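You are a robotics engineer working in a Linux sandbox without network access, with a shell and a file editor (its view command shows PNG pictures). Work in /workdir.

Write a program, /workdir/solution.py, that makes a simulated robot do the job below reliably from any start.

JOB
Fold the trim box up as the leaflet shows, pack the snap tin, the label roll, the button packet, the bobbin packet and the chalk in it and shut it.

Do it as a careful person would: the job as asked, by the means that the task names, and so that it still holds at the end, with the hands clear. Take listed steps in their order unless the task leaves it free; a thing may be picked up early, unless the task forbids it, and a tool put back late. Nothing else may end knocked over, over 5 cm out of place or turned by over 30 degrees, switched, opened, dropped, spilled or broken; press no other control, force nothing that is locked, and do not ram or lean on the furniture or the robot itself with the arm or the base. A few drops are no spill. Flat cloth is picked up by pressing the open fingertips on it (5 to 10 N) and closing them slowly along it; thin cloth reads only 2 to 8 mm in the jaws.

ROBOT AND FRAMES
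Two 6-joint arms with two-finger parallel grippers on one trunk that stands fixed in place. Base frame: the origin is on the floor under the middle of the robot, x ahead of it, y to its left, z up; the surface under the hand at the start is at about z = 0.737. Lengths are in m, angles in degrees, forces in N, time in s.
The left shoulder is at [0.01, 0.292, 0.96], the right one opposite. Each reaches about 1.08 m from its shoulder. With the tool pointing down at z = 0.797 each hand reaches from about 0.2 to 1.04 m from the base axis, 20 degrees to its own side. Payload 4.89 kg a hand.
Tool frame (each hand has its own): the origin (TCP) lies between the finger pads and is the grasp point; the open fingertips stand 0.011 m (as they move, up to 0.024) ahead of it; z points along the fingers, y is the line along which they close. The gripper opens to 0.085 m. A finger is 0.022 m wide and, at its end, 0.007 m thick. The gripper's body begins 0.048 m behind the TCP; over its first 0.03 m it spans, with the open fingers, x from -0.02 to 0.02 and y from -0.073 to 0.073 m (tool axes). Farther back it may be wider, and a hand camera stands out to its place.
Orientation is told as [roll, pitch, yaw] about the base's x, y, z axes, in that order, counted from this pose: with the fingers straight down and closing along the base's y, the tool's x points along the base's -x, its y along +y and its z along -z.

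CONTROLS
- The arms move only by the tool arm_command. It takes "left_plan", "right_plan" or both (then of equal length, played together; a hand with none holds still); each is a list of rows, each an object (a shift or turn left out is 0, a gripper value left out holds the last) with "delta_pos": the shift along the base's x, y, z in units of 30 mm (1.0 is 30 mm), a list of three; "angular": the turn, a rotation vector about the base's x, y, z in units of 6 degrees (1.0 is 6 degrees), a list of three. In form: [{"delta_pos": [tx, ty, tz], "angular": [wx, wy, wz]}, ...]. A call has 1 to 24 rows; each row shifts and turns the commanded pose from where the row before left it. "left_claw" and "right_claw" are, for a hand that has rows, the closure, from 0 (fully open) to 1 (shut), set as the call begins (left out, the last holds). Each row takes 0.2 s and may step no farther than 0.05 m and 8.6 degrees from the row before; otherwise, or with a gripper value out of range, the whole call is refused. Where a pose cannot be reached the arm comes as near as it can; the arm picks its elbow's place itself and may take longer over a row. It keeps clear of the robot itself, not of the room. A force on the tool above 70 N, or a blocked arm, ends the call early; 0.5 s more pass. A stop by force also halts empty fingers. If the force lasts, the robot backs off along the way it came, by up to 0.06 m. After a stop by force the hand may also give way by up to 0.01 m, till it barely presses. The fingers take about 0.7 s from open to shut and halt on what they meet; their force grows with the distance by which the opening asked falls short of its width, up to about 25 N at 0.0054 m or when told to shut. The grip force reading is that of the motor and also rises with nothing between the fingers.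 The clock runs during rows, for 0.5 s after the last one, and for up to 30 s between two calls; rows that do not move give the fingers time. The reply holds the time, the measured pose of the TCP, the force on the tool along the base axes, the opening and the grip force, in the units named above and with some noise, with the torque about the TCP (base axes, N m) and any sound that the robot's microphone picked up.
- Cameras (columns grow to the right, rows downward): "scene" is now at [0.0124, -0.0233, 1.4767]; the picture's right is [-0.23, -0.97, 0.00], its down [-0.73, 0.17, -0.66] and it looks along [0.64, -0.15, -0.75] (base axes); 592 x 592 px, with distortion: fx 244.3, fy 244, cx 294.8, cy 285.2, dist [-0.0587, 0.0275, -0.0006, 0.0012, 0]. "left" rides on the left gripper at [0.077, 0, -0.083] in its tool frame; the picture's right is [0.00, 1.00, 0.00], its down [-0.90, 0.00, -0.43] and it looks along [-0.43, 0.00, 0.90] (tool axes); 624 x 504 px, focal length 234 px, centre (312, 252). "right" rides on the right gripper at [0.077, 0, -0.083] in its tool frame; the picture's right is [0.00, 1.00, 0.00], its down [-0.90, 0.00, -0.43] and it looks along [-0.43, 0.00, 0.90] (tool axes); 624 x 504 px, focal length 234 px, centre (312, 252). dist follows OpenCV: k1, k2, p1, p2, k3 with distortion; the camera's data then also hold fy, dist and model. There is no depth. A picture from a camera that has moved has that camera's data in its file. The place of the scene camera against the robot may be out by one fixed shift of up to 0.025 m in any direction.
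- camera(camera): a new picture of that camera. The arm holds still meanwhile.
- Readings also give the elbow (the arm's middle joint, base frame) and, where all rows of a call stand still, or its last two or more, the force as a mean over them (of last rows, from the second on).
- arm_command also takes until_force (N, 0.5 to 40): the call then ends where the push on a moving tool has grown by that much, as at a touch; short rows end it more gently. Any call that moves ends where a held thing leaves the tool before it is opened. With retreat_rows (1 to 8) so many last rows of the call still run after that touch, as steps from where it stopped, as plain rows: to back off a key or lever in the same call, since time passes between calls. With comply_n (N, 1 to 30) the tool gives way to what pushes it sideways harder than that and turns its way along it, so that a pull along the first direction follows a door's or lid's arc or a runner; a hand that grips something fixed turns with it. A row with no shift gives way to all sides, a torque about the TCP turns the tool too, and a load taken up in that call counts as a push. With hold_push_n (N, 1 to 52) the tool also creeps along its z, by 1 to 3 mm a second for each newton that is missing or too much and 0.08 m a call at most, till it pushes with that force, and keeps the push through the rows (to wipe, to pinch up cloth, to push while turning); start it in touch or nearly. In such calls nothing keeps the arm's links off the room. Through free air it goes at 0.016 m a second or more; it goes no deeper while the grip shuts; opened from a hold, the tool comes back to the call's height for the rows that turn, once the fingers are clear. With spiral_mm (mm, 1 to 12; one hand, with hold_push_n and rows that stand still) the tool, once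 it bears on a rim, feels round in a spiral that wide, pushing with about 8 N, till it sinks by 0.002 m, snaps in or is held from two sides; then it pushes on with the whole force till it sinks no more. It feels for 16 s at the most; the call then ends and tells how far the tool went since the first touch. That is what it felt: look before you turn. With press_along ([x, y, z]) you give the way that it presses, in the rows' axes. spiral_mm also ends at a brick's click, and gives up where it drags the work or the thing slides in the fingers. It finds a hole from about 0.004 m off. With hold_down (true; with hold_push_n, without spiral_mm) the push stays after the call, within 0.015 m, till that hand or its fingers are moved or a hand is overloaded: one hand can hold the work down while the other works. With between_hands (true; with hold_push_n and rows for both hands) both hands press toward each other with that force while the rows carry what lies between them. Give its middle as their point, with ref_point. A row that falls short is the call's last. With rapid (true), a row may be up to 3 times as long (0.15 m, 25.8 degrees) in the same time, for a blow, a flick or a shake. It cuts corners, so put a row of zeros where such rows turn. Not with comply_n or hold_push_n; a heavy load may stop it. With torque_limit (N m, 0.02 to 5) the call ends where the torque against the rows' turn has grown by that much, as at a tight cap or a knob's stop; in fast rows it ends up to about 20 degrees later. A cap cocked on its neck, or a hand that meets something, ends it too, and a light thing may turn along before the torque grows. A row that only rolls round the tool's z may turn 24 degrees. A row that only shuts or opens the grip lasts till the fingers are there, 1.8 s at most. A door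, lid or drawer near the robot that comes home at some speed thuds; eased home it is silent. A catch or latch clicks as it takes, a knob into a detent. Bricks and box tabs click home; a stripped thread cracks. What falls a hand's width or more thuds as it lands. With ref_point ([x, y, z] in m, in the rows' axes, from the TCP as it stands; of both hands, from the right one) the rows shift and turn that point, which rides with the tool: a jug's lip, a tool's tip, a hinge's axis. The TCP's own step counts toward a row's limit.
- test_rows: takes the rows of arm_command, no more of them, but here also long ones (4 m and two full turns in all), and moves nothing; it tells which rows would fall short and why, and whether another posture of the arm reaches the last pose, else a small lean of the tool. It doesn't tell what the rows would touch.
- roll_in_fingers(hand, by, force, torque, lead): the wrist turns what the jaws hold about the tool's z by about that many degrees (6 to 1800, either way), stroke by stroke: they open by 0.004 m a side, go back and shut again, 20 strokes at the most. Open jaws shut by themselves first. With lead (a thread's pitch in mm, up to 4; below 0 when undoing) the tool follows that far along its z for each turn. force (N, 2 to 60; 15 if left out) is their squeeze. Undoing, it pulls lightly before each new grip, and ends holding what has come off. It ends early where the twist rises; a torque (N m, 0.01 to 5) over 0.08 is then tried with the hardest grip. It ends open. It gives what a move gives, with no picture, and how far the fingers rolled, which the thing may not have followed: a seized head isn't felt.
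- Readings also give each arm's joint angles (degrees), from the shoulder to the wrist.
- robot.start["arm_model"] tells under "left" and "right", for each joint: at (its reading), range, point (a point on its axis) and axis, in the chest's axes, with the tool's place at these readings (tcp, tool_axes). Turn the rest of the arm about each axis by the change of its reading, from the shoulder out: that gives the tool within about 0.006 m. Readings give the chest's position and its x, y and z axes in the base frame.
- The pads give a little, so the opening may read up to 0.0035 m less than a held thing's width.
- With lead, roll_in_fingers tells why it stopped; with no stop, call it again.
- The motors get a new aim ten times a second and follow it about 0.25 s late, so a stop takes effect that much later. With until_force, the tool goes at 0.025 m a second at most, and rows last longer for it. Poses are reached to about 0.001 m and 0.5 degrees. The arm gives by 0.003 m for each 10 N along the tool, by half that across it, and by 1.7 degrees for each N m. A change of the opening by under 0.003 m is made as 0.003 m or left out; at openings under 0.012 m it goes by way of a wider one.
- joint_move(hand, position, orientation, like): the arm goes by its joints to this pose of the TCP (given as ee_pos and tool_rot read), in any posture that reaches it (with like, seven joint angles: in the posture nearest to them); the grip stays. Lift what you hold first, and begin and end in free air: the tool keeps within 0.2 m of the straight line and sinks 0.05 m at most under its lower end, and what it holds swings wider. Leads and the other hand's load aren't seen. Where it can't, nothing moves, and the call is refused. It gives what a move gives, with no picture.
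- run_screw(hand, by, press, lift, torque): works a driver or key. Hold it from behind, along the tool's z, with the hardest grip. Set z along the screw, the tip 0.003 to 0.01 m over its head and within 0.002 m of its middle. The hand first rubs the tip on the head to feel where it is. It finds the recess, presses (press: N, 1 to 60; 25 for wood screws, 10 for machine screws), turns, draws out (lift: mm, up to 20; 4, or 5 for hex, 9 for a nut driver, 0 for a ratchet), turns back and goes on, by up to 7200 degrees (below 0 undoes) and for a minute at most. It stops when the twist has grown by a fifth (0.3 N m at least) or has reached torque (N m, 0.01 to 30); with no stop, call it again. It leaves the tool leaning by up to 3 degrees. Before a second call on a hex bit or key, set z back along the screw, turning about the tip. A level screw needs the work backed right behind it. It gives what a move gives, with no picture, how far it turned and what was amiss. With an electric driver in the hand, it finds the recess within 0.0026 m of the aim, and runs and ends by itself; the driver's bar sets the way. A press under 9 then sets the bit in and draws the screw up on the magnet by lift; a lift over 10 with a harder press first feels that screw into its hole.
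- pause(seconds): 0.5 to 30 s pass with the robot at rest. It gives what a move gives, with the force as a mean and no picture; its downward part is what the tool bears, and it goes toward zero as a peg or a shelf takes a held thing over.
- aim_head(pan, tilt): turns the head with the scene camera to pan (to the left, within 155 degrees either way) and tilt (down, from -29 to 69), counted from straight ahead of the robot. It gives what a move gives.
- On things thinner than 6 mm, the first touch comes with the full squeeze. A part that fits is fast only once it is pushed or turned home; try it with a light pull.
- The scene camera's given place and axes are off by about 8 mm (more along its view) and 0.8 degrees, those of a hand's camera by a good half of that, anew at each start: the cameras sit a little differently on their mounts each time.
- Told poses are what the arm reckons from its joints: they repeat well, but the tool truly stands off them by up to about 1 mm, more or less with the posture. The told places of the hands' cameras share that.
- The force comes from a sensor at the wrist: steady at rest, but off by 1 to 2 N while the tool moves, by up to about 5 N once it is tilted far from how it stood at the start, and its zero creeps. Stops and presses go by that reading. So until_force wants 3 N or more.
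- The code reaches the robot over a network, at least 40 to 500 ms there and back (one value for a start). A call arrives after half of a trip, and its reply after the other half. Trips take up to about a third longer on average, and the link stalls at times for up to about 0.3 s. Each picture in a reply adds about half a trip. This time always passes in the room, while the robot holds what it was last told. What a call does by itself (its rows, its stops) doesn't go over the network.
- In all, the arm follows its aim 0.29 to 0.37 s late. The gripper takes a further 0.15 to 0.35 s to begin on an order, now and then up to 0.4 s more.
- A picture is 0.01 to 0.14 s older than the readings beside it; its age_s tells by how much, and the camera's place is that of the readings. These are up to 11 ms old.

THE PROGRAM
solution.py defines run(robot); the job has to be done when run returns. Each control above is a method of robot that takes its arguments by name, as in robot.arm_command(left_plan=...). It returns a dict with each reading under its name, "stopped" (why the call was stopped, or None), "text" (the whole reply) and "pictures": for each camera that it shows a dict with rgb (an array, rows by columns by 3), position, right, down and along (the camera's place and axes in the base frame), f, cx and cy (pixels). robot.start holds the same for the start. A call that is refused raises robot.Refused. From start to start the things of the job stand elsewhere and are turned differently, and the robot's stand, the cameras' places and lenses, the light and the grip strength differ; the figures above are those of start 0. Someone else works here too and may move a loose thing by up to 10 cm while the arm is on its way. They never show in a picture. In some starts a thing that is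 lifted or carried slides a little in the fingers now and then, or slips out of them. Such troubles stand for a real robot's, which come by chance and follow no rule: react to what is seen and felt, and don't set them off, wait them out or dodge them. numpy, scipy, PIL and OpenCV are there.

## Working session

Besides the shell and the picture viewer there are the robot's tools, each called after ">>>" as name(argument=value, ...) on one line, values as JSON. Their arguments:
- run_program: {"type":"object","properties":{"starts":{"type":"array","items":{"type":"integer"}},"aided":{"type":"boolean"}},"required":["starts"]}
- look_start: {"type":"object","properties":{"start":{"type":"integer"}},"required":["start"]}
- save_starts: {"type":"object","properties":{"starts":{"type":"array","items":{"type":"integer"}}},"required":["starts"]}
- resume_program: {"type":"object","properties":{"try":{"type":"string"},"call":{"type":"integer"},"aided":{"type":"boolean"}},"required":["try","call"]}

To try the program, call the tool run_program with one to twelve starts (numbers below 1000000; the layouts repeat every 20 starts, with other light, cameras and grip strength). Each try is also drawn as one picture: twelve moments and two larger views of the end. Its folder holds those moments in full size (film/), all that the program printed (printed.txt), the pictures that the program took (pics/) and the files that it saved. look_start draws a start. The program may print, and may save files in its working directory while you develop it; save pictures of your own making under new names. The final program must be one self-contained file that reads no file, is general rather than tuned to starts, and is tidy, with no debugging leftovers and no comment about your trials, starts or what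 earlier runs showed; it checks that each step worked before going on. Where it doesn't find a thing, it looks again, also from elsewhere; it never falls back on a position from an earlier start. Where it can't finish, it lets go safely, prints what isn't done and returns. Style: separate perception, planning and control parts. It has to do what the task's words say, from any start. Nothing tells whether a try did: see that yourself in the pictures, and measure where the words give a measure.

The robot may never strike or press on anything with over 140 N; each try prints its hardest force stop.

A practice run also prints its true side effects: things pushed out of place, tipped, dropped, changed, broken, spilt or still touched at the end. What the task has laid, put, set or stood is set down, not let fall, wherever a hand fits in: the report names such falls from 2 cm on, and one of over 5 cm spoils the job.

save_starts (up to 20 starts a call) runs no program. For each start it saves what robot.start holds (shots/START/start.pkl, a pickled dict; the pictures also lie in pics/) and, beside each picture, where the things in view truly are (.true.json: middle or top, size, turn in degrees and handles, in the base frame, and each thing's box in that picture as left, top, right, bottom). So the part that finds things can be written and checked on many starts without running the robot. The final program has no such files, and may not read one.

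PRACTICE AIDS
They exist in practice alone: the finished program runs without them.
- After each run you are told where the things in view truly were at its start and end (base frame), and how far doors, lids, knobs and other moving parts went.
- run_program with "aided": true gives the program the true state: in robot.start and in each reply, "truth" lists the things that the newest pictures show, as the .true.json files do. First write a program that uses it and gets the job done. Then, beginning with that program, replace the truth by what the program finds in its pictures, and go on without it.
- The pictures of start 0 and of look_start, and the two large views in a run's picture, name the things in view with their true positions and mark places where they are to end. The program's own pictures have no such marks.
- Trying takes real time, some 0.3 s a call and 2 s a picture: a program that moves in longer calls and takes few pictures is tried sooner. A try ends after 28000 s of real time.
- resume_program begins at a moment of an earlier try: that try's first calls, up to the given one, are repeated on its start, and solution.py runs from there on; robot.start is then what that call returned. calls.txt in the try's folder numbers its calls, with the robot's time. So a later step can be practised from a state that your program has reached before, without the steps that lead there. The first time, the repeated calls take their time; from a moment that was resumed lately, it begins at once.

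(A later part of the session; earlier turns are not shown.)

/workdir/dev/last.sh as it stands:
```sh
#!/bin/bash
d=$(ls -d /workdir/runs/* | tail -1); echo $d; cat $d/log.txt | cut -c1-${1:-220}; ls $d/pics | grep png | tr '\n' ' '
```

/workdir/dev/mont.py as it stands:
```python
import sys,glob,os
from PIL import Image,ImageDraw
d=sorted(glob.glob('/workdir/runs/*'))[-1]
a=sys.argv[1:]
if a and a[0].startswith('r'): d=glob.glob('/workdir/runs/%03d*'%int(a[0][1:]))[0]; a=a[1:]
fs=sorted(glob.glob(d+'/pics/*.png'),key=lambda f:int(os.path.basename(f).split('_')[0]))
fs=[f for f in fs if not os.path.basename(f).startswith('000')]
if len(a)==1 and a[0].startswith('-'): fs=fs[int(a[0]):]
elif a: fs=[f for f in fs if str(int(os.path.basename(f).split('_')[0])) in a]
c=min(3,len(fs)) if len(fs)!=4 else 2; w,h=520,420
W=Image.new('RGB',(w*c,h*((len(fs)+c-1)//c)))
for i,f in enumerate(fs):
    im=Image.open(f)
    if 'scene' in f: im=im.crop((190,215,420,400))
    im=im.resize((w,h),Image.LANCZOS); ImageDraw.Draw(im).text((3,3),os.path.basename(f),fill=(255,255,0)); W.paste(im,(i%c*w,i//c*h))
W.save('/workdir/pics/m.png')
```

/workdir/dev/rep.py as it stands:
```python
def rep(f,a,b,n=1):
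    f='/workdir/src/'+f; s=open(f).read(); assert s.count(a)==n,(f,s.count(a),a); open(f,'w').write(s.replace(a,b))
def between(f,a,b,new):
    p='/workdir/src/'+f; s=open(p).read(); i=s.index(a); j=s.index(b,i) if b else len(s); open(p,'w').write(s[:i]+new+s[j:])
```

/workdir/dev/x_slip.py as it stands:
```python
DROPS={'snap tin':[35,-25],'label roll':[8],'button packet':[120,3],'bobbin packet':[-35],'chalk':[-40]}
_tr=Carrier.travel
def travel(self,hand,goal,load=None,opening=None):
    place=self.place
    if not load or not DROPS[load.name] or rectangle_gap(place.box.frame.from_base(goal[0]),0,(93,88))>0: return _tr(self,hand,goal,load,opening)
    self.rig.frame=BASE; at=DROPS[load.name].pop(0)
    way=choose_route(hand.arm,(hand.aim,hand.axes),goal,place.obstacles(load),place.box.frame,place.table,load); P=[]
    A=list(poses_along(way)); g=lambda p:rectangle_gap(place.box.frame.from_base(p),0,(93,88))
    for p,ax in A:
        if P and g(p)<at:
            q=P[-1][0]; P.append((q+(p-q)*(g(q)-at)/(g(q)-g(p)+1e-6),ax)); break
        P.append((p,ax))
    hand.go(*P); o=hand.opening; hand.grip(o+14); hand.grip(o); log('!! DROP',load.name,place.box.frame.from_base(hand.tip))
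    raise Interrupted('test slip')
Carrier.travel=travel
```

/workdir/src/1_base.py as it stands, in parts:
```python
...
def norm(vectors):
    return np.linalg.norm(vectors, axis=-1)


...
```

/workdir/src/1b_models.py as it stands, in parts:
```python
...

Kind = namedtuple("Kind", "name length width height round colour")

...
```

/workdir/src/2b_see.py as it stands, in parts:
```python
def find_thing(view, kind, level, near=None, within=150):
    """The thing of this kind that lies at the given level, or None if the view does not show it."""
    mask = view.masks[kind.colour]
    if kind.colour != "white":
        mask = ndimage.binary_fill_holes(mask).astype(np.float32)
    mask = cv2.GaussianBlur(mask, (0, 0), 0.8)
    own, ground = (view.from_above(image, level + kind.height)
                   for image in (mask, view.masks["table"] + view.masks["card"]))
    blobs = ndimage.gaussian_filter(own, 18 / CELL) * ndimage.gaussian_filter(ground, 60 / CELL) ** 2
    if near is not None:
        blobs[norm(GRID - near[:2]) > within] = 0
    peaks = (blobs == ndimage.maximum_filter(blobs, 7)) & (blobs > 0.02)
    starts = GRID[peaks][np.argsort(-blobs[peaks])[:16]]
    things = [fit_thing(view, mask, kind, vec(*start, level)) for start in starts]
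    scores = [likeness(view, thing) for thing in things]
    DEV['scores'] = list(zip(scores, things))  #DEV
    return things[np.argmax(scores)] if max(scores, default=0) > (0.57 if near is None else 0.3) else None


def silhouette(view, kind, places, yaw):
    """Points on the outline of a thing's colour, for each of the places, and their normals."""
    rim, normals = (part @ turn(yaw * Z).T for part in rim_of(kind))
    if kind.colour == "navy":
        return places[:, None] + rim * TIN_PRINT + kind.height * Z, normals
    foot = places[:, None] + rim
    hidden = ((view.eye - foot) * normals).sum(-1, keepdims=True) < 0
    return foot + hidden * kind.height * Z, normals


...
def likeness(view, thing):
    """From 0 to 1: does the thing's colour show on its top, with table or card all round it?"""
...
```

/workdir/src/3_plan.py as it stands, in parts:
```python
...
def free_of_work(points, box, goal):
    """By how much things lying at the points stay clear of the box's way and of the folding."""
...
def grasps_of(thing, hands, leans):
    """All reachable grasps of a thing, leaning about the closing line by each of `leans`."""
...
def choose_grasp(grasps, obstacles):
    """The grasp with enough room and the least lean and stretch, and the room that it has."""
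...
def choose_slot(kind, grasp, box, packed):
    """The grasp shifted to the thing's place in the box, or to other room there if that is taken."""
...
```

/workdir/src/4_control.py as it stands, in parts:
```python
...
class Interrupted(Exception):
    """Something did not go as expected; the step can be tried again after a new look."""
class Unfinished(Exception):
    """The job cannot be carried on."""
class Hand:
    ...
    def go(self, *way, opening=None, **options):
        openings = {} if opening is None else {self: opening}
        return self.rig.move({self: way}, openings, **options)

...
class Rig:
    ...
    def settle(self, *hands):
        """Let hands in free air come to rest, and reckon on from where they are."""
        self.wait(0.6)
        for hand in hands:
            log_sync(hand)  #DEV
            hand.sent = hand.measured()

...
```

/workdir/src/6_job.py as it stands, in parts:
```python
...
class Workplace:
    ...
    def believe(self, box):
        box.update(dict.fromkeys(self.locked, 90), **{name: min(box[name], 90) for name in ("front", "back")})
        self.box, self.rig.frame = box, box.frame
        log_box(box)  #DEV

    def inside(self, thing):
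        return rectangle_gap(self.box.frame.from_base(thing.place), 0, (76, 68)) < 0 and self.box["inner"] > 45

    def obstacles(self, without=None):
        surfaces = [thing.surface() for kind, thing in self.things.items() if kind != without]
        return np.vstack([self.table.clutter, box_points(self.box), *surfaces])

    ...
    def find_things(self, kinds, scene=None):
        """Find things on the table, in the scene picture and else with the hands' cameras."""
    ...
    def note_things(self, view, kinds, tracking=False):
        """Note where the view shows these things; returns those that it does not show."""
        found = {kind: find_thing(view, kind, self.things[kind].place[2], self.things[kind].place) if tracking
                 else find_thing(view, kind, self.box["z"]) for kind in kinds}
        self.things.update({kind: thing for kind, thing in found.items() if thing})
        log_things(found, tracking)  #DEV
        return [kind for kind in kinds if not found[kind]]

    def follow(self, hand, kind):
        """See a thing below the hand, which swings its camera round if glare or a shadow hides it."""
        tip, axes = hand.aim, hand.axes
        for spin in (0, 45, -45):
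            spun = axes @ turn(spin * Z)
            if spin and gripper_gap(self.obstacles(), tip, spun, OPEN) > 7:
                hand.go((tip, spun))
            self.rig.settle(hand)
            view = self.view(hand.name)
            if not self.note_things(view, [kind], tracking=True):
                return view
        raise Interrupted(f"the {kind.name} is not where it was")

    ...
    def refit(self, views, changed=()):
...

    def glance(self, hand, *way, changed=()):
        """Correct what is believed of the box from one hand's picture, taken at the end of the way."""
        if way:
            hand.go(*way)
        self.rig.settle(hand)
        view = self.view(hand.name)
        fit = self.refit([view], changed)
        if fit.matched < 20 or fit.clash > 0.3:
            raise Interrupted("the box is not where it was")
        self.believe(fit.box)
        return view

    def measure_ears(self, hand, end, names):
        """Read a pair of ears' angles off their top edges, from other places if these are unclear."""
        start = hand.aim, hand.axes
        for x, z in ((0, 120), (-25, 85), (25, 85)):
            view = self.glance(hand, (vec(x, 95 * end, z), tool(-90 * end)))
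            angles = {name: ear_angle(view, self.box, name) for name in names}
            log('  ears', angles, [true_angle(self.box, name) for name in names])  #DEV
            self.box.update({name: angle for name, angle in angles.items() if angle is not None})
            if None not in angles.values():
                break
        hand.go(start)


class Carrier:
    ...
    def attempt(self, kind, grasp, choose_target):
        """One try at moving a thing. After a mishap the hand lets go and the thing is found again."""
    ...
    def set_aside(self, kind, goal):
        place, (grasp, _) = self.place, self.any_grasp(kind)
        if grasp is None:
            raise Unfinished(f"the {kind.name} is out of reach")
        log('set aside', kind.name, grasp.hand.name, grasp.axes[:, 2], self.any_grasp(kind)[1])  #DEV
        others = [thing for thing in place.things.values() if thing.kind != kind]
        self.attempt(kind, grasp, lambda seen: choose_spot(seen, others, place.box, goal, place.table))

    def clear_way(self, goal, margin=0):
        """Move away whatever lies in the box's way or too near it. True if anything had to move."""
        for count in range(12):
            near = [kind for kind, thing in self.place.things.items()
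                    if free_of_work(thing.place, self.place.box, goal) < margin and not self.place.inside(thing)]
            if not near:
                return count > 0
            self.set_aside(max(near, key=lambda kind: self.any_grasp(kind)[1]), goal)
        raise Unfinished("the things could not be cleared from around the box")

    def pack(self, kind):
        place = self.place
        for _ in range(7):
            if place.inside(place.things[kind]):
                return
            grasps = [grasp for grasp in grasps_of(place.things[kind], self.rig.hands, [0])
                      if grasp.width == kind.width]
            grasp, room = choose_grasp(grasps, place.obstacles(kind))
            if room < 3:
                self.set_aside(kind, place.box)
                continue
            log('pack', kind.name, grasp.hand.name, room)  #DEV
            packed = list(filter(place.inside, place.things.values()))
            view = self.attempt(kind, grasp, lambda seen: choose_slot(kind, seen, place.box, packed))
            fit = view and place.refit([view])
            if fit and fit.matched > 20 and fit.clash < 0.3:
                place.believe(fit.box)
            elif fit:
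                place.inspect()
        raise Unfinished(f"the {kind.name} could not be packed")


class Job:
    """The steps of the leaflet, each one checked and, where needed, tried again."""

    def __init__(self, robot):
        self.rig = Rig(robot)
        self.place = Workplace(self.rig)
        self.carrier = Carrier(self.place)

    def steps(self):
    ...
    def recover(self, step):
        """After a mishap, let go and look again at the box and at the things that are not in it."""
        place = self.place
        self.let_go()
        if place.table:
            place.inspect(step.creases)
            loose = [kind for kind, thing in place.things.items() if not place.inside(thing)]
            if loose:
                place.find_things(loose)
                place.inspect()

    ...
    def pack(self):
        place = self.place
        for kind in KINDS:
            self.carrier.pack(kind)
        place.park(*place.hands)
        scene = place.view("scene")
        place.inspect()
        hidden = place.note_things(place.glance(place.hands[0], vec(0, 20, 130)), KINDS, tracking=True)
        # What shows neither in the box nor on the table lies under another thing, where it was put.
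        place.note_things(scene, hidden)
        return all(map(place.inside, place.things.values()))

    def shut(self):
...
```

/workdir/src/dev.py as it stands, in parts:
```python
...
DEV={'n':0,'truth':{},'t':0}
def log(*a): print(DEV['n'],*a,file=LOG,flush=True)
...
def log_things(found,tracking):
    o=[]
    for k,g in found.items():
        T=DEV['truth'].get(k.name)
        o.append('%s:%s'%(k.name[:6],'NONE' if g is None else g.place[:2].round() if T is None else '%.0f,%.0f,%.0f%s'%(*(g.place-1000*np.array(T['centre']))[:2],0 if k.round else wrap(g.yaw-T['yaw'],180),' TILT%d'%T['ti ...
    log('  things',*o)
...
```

View /workdir/pics/m.png

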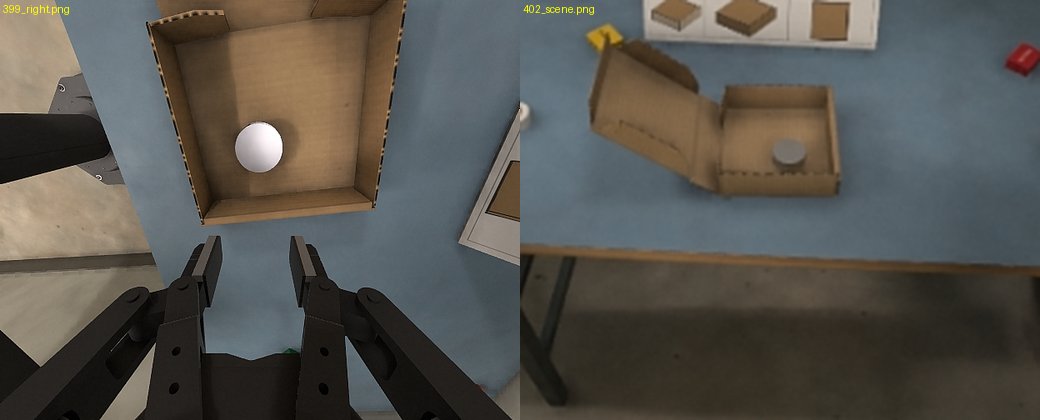

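```bash
cd /workdir && cat > /tmp/e.py <<'E'
exec(open('/workdir/dev/rep.py').read())
between('2b_see.py','def find_thing(','    mask = view.masks[kind.colour]','''def find_thing(view, kind, level, near=None, others=()):
    """The thing of this kind that lies at the given level, or None if the view does not show it."""
''') if 'def find_thing(' in open('src/2b_see.py').read() else 1/0
rep('2b_see.py','> within] = 0','> 150] = 0')
rep('2b_see.py','''    scores = [likeness(view, thing) for thing in things]
''','''    things = [thing for thing in things if all(norm(thing.place - other.place) > 20 for other in others)]
    scores = [likeness(view, thing) for thing in things]
''')
between('6_job.py','''        found = {kind: find_thing(''','''    def follow(''','''        missing = []
        for kind in kinds:
            known = self.things.get(kind)
            where = (known.place[2], known.place) if tracking else (self.box["z"], None)
            others = [other for other in self.things.values() if other is not known and other.kind.round and kind.round]
            thing = find_thing(view, kind, *where, others)
            if known and not thing and kind.underside != kind.colour:
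                thing = find_thing(view, kind._replace(colour=kind.underside), *where, others)
            if thing:
                self.things[kind] = thing._replace(kind=kind)
            else:
                missing.append(kind)
        log_things({kind: None if kind in missing else self.things[kind] for kind in kinds}, tracking)  #DEV
        return missing

''')
between('1b_models.py','Kind = namedtuple','TIN_PRINT','''Kind = namedtuple("Kind", "name length width height round colour underside")

KINDS = [
    Kind("snap tin", 52, 52, 19, True, "navy", "white"),
    Kind("label roll", 50, 50, 20, True, "white", "white"),
    Kind("button packet", 60, 42, 20, False, "red", "red"),
    Kind("bobbin packet", 70, 30, 21, False, "green", "green"),
    Kind("chalk", 55, 48, 17, False, "yellow", "yellow"),
]
''')
between('6_job.py','''    def pack(self, kind):''','''class Job:''','''    def pack(self, kind):
        """Lay a thing in the box. If it falls in, it is laid anew wherever the fingers can get at it."""
        place = self.place
        packed = list(filter(place.inside, place.things.values()))
        for _ in range(8):
            grasps = [grasp for grasp in grasps_of(place.things[kind], self.rig.hands, [0])
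                      if grasp.width == kind.width]
            grasp, room = choose_grasp(grasps, place.obstacles(kind))
            if room > 3:
                log('pack', kind.name, grasp.hand.name, room)  #DEV
                view = self.attempt(kind, grasp, lambda seen: choose_slot(kind, seen, place.box, packed))
                if not view:
                    continue
                place.check_box(view)
            elif not place.inside(place.things[kind]):
                self.set_aside(kind, place.box)
            if place.inside(place.things[kind]):
                return
        raise Unfinished(f"the {kind.name} could not be packed")


''')
rep('6_job.py','''        for kind in KINDS:
            self.carrier.pack(kind)
''','''        for kind in place.unpacked():
            self.carrier.pack(kind)
''')
rep('6_job.py','''        return all(map(place.inside, place.things.values()))
''','''        return not place.unpacked()
''')
rep('6_job.py','''            loose = [kind for kind, thing in place.things.items() if not place.inside(thing)]
            if loose:
                place.find_things(loose)
''','''            if place.unpacked():
                place.find_things(place.unpacked())
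''')
rep('6_job.py','''            near = [kind for kind, thing in self.place.things.items()
                    if free_of_work(thing.place, self.place.box, goal) < margin and not self.place.inside(thing)]
''','''            near = [kind for kind in self.place.unpacked()
                    if free_of_work(self.place.things[kind].place, self.place.box, goal) < margin]
''')
rep('6_job.py','''    def obstacles(self, without=None):''','''    def unpacked(self):
        return [kind for kind in KINDS if not self.inside(self.things[kind])]

    def obstacles(self, without=None):''')
between('6_job.py','''    def glance(''','''    def measure_ears(''','''    def check_box(self, view, changed=()):
        """Correct what is believed of the box from one picture."""
        fit = self.refit([view], changed)
        if fit.matched < 20 or fit.clash > 0.3:
            raise Interrupted("the box is not where it was")
        self.believe(fit.box)

    def glance(self, hand, *way, changed=()):
        """Check the box in one hand's picture, taken at the end of the way."""
        if way:
            hand.go(*way)
        self.rig.settle(hand)
        view = self.view(hand.name)
        self.check_box(view, changed)
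        return view

''')
E
python3 /tmp/e.py; python3 dev/resume.py 60 158 8 99 dev/x_slip.py
```

```text
2034 solution.py
/workdir/runs/060_start158 call 323
```

>>> resume_program(try="runs/060_start158", call=323, aided=true)

```text
start 158: the program ran to its end; ended at 797 s after 78 calls; force stops 0; side effects: kit labels was dropped, not set down; label roll was let fall 5 cm into its place; picture: runs/062_start158/film.png
truly, at the start (base frame, m): trim box middle [0.705, -0.021, 0.732], turned 1.0 degrees; snap tin middle [0.634, -0.317, 0.74], turned 33.0 degrees; trim box inside top [0.705, -0.02, 0.733], turned 1.0 degrees; label roll middle [0.775, 0.403, 0.74], turned 134.0 degrees; button packet middle [0.916, -0.463, 0.74], turned -42.0 degrees; bobbin packet middle [0.688, -0.47, 0.741], turned 46.0 degrees; chalk middle [0.974, 0.286, 0.739], turned -142.0 degrees; trim box left back ear middle [0.587, 0.086, 0.732], turned to 0.0 degrees (shut 90.0, open 0.0); trim box left lid wing middle [0.594, 0.195, 0.732], turned to 0.0 degrees (shut 90.0, open 0.0); trim box left side middle [0.59, -0.024, 0.732], turned to 0.0 degrees (shut 90.0, open 0.0); trim box back wall middle [0.703, 0.089, 0.732], turned to -0.0 degrees (shut 90.0, open 0.0); trim box lid middle [0.7, 0.195, 0.732], turned to 0.0 degrees (shut 90.0, open 0.0); trim box left front ear middle [0.593, -0.137, 0.732], turned to -0.0 degrees (shut 90.0, open 0.0); trim box inner wall middle [0.709, -0.186, 0.732], turned to 0.0 degrees (shut 90.0, open 0.0); trim box lid flap middle [0.697, 0.296, 0.732], turned to 0.0 degrees (shut 90.0, open 0.0); trim box wall top middle [0.709, -0.16, 0.732], turned to -0.0 degrees (shut 90.0, open 0.0)
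truly, at the end (base frame, m): trim box middle [0.712, -0.024, 0.732], turned -1.0 degrees; snap tin middle [0.708, 0.029, 0.743], turned 46.0 degrees; trim box inside top [0.712, -0.022, 0.733], turned -1.0 degrees; label roll middle [0.601, -0.002, 0.755], turned 88.0 degrees; button packet middle [0.916, -0.463, 0.74], turned -42.0 degrees; bobbin packet middle [0.688, -0.47, 0.741], turned 46.0 degrees; chalk middle [0.974, 0.286, 0.739], turned -142.0 degrees
truly, parts that move: trim box left back ear turns from 90 (shut) to 0 (open) degrees: 0 at the start, 0 to 86.1 on the way, 86.1 at the end; trim box left lid wing turns from 90 (shut) to 0 (open) degrees: 0 at the start, 0 to 91.8 on the way, 91.8 at the end; trim box left side turns from 90 (shut) to 0 (open) degrees: 0 at the start, 0 to 90 on the way, 90 at the end; trim box back wall turns from 90 (shut) to 0 (open) degrees: -0 at the start, -0 to 39.2 on the way, 39.2 at the end; trim box lid turns from 90 (shut) to 0 (open) degrees: 0 at the start, 0 to 0 on the way, -0 at the end; trim box left front ear turns from 90 (shut) to 0 (open) degrees: -0 at the start, -0 to -0 on the way, -0 at the end; trim box inner wall turns from 90 (shut) to 0 (open) degrees: 0 at the start, 0 to 88.9 on the way, 88.9 at the end; trim box lid flap turns from 90 (shut) to 0 (open) degrees: 0 at the start, 0 to 56.4 on the way, 56.4 at the end
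Trying again: test slip.
Trying again: stopped in row 6 (right hand): the held thing left the tool; the commanded pose is now the measured one.
Trying again: test slip.
Stopped: the label roll was not found. Not done: pack the things; shut the lid.
```

```bash
cd /workdir && dev/last.sh | cut -c1-110 | sed -n 4,300p | grep -vE "fit |  box |route|STOP.*force on the tool ch|gripped|test slip|sync" | head -70; python3 dev/mont.py -6
```

```text
323 ===== pack the things t=637
323 pack snap tin right 63.413336437417996
328   things snap t:2,-1,0
334 !! DROP snap tin [ -40.7 -123.9   70.2]
337   things snap t:2,0,0
337 pack snap tin right 25.308317999793047
340   things snap t:1,-2,0
344    STOP stopped in row 6 (right hand): the held thing left the tool; the commanded pose is now the measure
344 MISHAP stopped in row 6 (right hand): the held thing left the tool; the commanded pose is now the measured
347   things snap t:0,-2,0
347 pack snap tin right 28.24885709397794
350   things snap t:0,-2,0
355   set down [0.4 0.7 0.2] [ 0.2 -0.5 -1.1] 51.7
359   things snap t:0,-2,0
359 pack label roll left 49.00004455586651
364   things label :1,-0,0
371 !! DROP label roll [-101.4   22.4   70.2]
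374   things label :NONE
377   things label :NONE
380   things label :NONE
383   things label :NONE
386   things label :NONE
391   things label :NONE
394   things label :NONE
397   things label :NONE
399 GAVE UP the label roll was not found
401 END t=797 cpu=1 
377_right.png 386_right.png 390_right.png 397_right.png 400_right.png 409_right.png 415_left.png 425_left.png 
```

```bash
cd /workdir && cat dev/build.sh && wc -l src/*.py
```

```text
#!/bin/bash
cd /workdir
P=$(ls src/[0-9]*.py)
if [ "$1" = final ]; then cat $P | grep -v '#DEV' > solution.py
else cat $P src/dev.py ${1:-src/devrun.py} > solution.py; fi
python3 -m py_compile solution.py && wc -l solution.py
   81 src/1_base.py
  136 src/1b_models.py
  243 src/2_see.py
   99 src/2b_see.py
   28 src/2c_see.py
  208 src/3_plan.py
  166 src/4_control.py
  324 src/5_skills.py
  610 src/6_job.py
  122 src/dev.py
    0 src/devrun.py
 2017 total
```

```bash
cd /workdir && cat src/1_base.py src/1b_models.py
```

```text
"""Fold the trim box, pack the five things into it and shut it.

Lengths are in mm, angles in degrees and forces in N. The box frame lies on the table under the
middle of the box's base: x runs across the box away from the robot, y from the front wall to the
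lid. The parts of the file are: geometry, models, perception, planning, control, skills, the job.
"""
from collections import namedtuple
from contextlib import suppress
from functools import partial

import cv2
import numpy as np
from scipy import ndimage
from scipy.spatial.transform import Rotation


# ======================================================================================= geometry

X, Y, Z = np.eye(3)


def vec(*values):
    return np.array(values, float)


def sind(angle):
    return np.sin(np.radians(angle))


def cosd(angle):
    return np.cos(np.radians(angle))


def norm(vectors):
    return np.linalg.norm(vectors, axis=-1)


def wrap(angle, period=360):
    return (angle + period / 2) % period - period / 2


def turn(rotvec):
    """The rotation matrix of a rotation vector in degrees."""
    return cv2.Rodrigues(np.radians(rotvec))[0]


def turn_between(start, end):
    return Rotation.from_matrix(end @ start.T).as_rotvec(degrees=True)


def tool(spin=0.0, lean=0.0):
    """Tool axes with the fingers down, spun about the vertical and then leant about x."""
    return turn(lean * X) @ turn(spin * Z) @ np.diag([-1.0, 1.0, -1.0])


def spin_of(axes):
    return np.degrees(np.arctan2(-axes[1, 0] - axes[0, 1], axes[1, 1] - axes[0, 0]))


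class Frame:
    """A frame on the table. It is mirrored where needed to keep x pointing away from the robot."""

    def __init__(self, origin, yaw=0.0):
        self.origin = np.array(origin, float)
        self.side = 1 if cosd(yaw) >= 0 else -1
        self.axes = turn(yaw * Z) @ np.diag([self.side, 1.0, 1.0])
        self.mirror = np.diag([1.0, self.side, 1.0])

    def to_base(self, points):
        return self.origin + points @ self.axes.T

    def from_base(self, points):
        return (points - self.origin) @ self.axes

    def pose_to_base(self, point, axes):
        return self.to_base(point), self.axes @ axes @ self.mirror

    def pose_from_base(self, point, axes):
        return self.from_base(point), self.axes.T @ axes @ self.mirror


# ========================================================================================= models

OPEN = 85.0            # the gripper's widest opening
FINGER = 11.0          # half a finger's width
FOREARM = 60.0         # how far the forearm keeps inside the table's right end, where the wall is
CARD = 3.0             # the card's thickness; the creases run in its middle plane
HALF_WIDTH = 91.5      # half the base, across and along the box
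HALF_LENGTH = 86.5
WALL = 48.0            # each panel's length from its crease
WALL_TOP = 7.0
INNER_WALL = 44.5
LID = 163.1
FLAP = 39.4
WING = 39.5
EAR_ROOT = 83.0        # |y| of the ears' creases
WING_ROOT = 87.0       # |x| of the wings' creases
RIM = WALL + CARD      # the height of the folded box

Panel = namedtuple("Panel", "parent crease outward outline")


def blank_panels():
    """The flat blank: each panel's parent, a point on its crease, its direction and its outline."""
    def across(*half):
        return list(half) + [(-x, y) for x, y in reversed(half)]

    wide, long = HALF_WIDTH, HALF_LENGTH
    wall, rim = long + WALL, wide + WALL
    top, lid = wall + WALL_TOP, wall + LID
    inner = top + INNER_WALL
    panels = {
        "base": Panel(None, None, None, across((wide, -long), (wide, long))),
        "front": Panel("base", -long * Y, -Y, across((wide, -wall), (wide, -long))),
        "top": Panel("front", -wall * Y, -Y, across((88.5, -top), (88.5, -wall))),
        "inner": Panel("top", -top * Y, -Y, across((35, -inner), (35, -inner - 3), (67, -inner - 3),
                                                   (67, -inner), (86.5, -inner), (88.5, -top))),
        "back": Panel("base", long * Y, Y, across((wide, long), (wide, wall))),
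        "lid": Panel("back", wall * Y, Y, across((WING_ROOT, wall), (WING_ROOT, lid))),
        "flap": Panel("lid", lid * Y, Y, across((82, lid), (70, lid + FLAP))),
    }
    for side, name in ((-1, "near"), (1, "far")):
        def beside(*outline):
            return [(side * x, y) for x, y in outline[::side]]

        panels[f"{name} side"] = Panel("base", side * wide * X, side * X, beside(
            (wide, -EAR_ROOT), (rim, -EAR_ROOT), (rim, EAR_ROOT), (wide, EAR_ROOT)))
        panels[f"{name} front ear"] = Panel(f"{name} side", -EAR_ROOT * Y, -Y, beside(
            (94, -EAR_ROOT), (94, -142), (127, -142), (137, -122), (137, -EAR_ROOT)))
        panels[f"{name} back ear"] = Panel(f"{name} side", EAR_ROOT * Y, Y, beside(
            (94, EAR_ROOT), (137, EAR_ROOT), (137, 119), (127, 139), (94, 139)))
        panels[f"{name} wing"] = Panel("lid", side * WING_ROOT * X, side * X, beside(
            (WING_ROOT, 137), (101, 146), (114, 160), (126.5, 183), (126.5, 275), (WING_ROOT, 291)))
    return panels


PANELS = blank_panels()
CREASES = [name for name in PANELS if name != "base"]

Kind = namedtuple("Kind", "name length width height round colour underside")

KINDS = [
    Kind("snap tin", 52, 52, 19, True, "navy", "white"),
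    Kind("label roll", 50, 50, 20, True, "white", "white"),
    Kind("button packet", 60, 42, 20, False, "red", "red"),
    Kind("bobbin packet", 70, 30, 21, False, "green", "green"),
    Kind("chalk", 55, 48, 17, False, "yellow", "yellow"),
]
TIN_PRINT = 0.8        # the share of the tin's diameter that is printed navy


class Thing(namedtuple("Thing", "kind place yaw")):
    """A thing to pack; `place` is the middle of its underside in the base frame."""

    def surface(self):
        """Points on its top and around its sides."""
        rim = rim_of(self.kind)[0] @ turn(self.yaw * Z).T
        top = self.kind.height * Z
        return self.place + np.vstack([rim + top / 3, rim + top, rim / 2 + top])


def rim_of(kind):
    """Points round the foot of a thing that lies along x, and their outward normals."""
    if kind.round:
        angles = np.arange(0, 360, 9)
        normals = np.stack([cosd(angles), sind(angles), 0 * angles], 1)
        return normals * kind.width / 2, normals
    normals = np.repeat([X, Y, -X, -Y], 10, axis=0)
    along = np.cross(Z, normals) * np.tile(np.linspace(-0.95, 0.95, 10), 4)[:, None]
    return (normals + along) * (kind.length / 2, kind.width / 2, 0), normals


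def finger_reach(opening):
    """How far the fingertips stand ahead of the TCP."""
    return np.sqrt(57.5 ** 2 - (opening / 2 - 5.5) ** 2) - 33.0


class Arm:
    """An arm's kinematics: how far it can reach and how it gives under load."""

    def __init__(self, model, chest):
        self.joints = [index for index, axis in enumerate(model["axis"]) if np.any(axis)]
        self.angles = np.array(model["at"])[self.joints]
        self.points = (np.array(model["point"])[self.joints] + chest) * 1000
        self.axes = np.array(model["axis"])[self.joints]
        self.tcp = (np.array(model["tcp"]) + chest) * 1000
        self.along = np.array(model["tool_axes"][2])
        across = self.axes[1]
        links = np.diff(self.points, axis=0)
        self.span = norm(np.cross(links[1:3], across)).sum()
        self.offset = (self.points[5] - self.points[0]) @ across
        self.wrist, self.hand = norm(np.cross(links[4], self.along)), (self.tcp - self.points[4]) @ self.along
        self.room = lambda point: np.inf

    def slack(self, tip, axes):
        """How much farther than this fingertip pose the arm could go, by its reach and by its room."""
        centre = tip - axes[:, 2] * (self.hand + finger_reach(OPEN / 2)) - self.points[0]
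        pan = np.arctan2(centre[1], centre[0]) - np.arcsin(np.clip(self.offset / norm(centre[:2]), -1, 1))
        ahead = vec(np.cos(pan), np.sin(pan), 0)
        link = vec(-axes[2, 2], axes[:, 2] @ ahead)
        stretch = vec(centre @ ahead, centre[2]) - self.wrist * link / norm(link)
        return min(self.span - norm(stretch), self.room(self.points[0] + stretch[0] * ahead) - FOREARM)

    def compliance(self, angles):
        """The fingertips' shift for each newton, as a matrix in the base frame."""
        rotation, shift, points, axes = np.eye(3), np.zeros(3), [], []
        for angle, point, axis in zip(angles[self.joints] - self.angles, self.points, self.axes):
            points.append(rotation @ point + shift)
            axes.append(rotation @ axis)
            rotation = rotation @ turn(angle * axis)
            shift = points[-1] - rotation @ point
        along = rotation @ self.along
        levers = np.cross(axes, rotation @ self.tcp + shift + finger_reach(0) * along - points) / 1000
        return (0.284 * levers[:3].T @ levers[:3] + 0.857 * levers[3:].T @ levers[3:]
                + 0.194 * np.eye(3) + 0.114 * np.outer(along, along))
```

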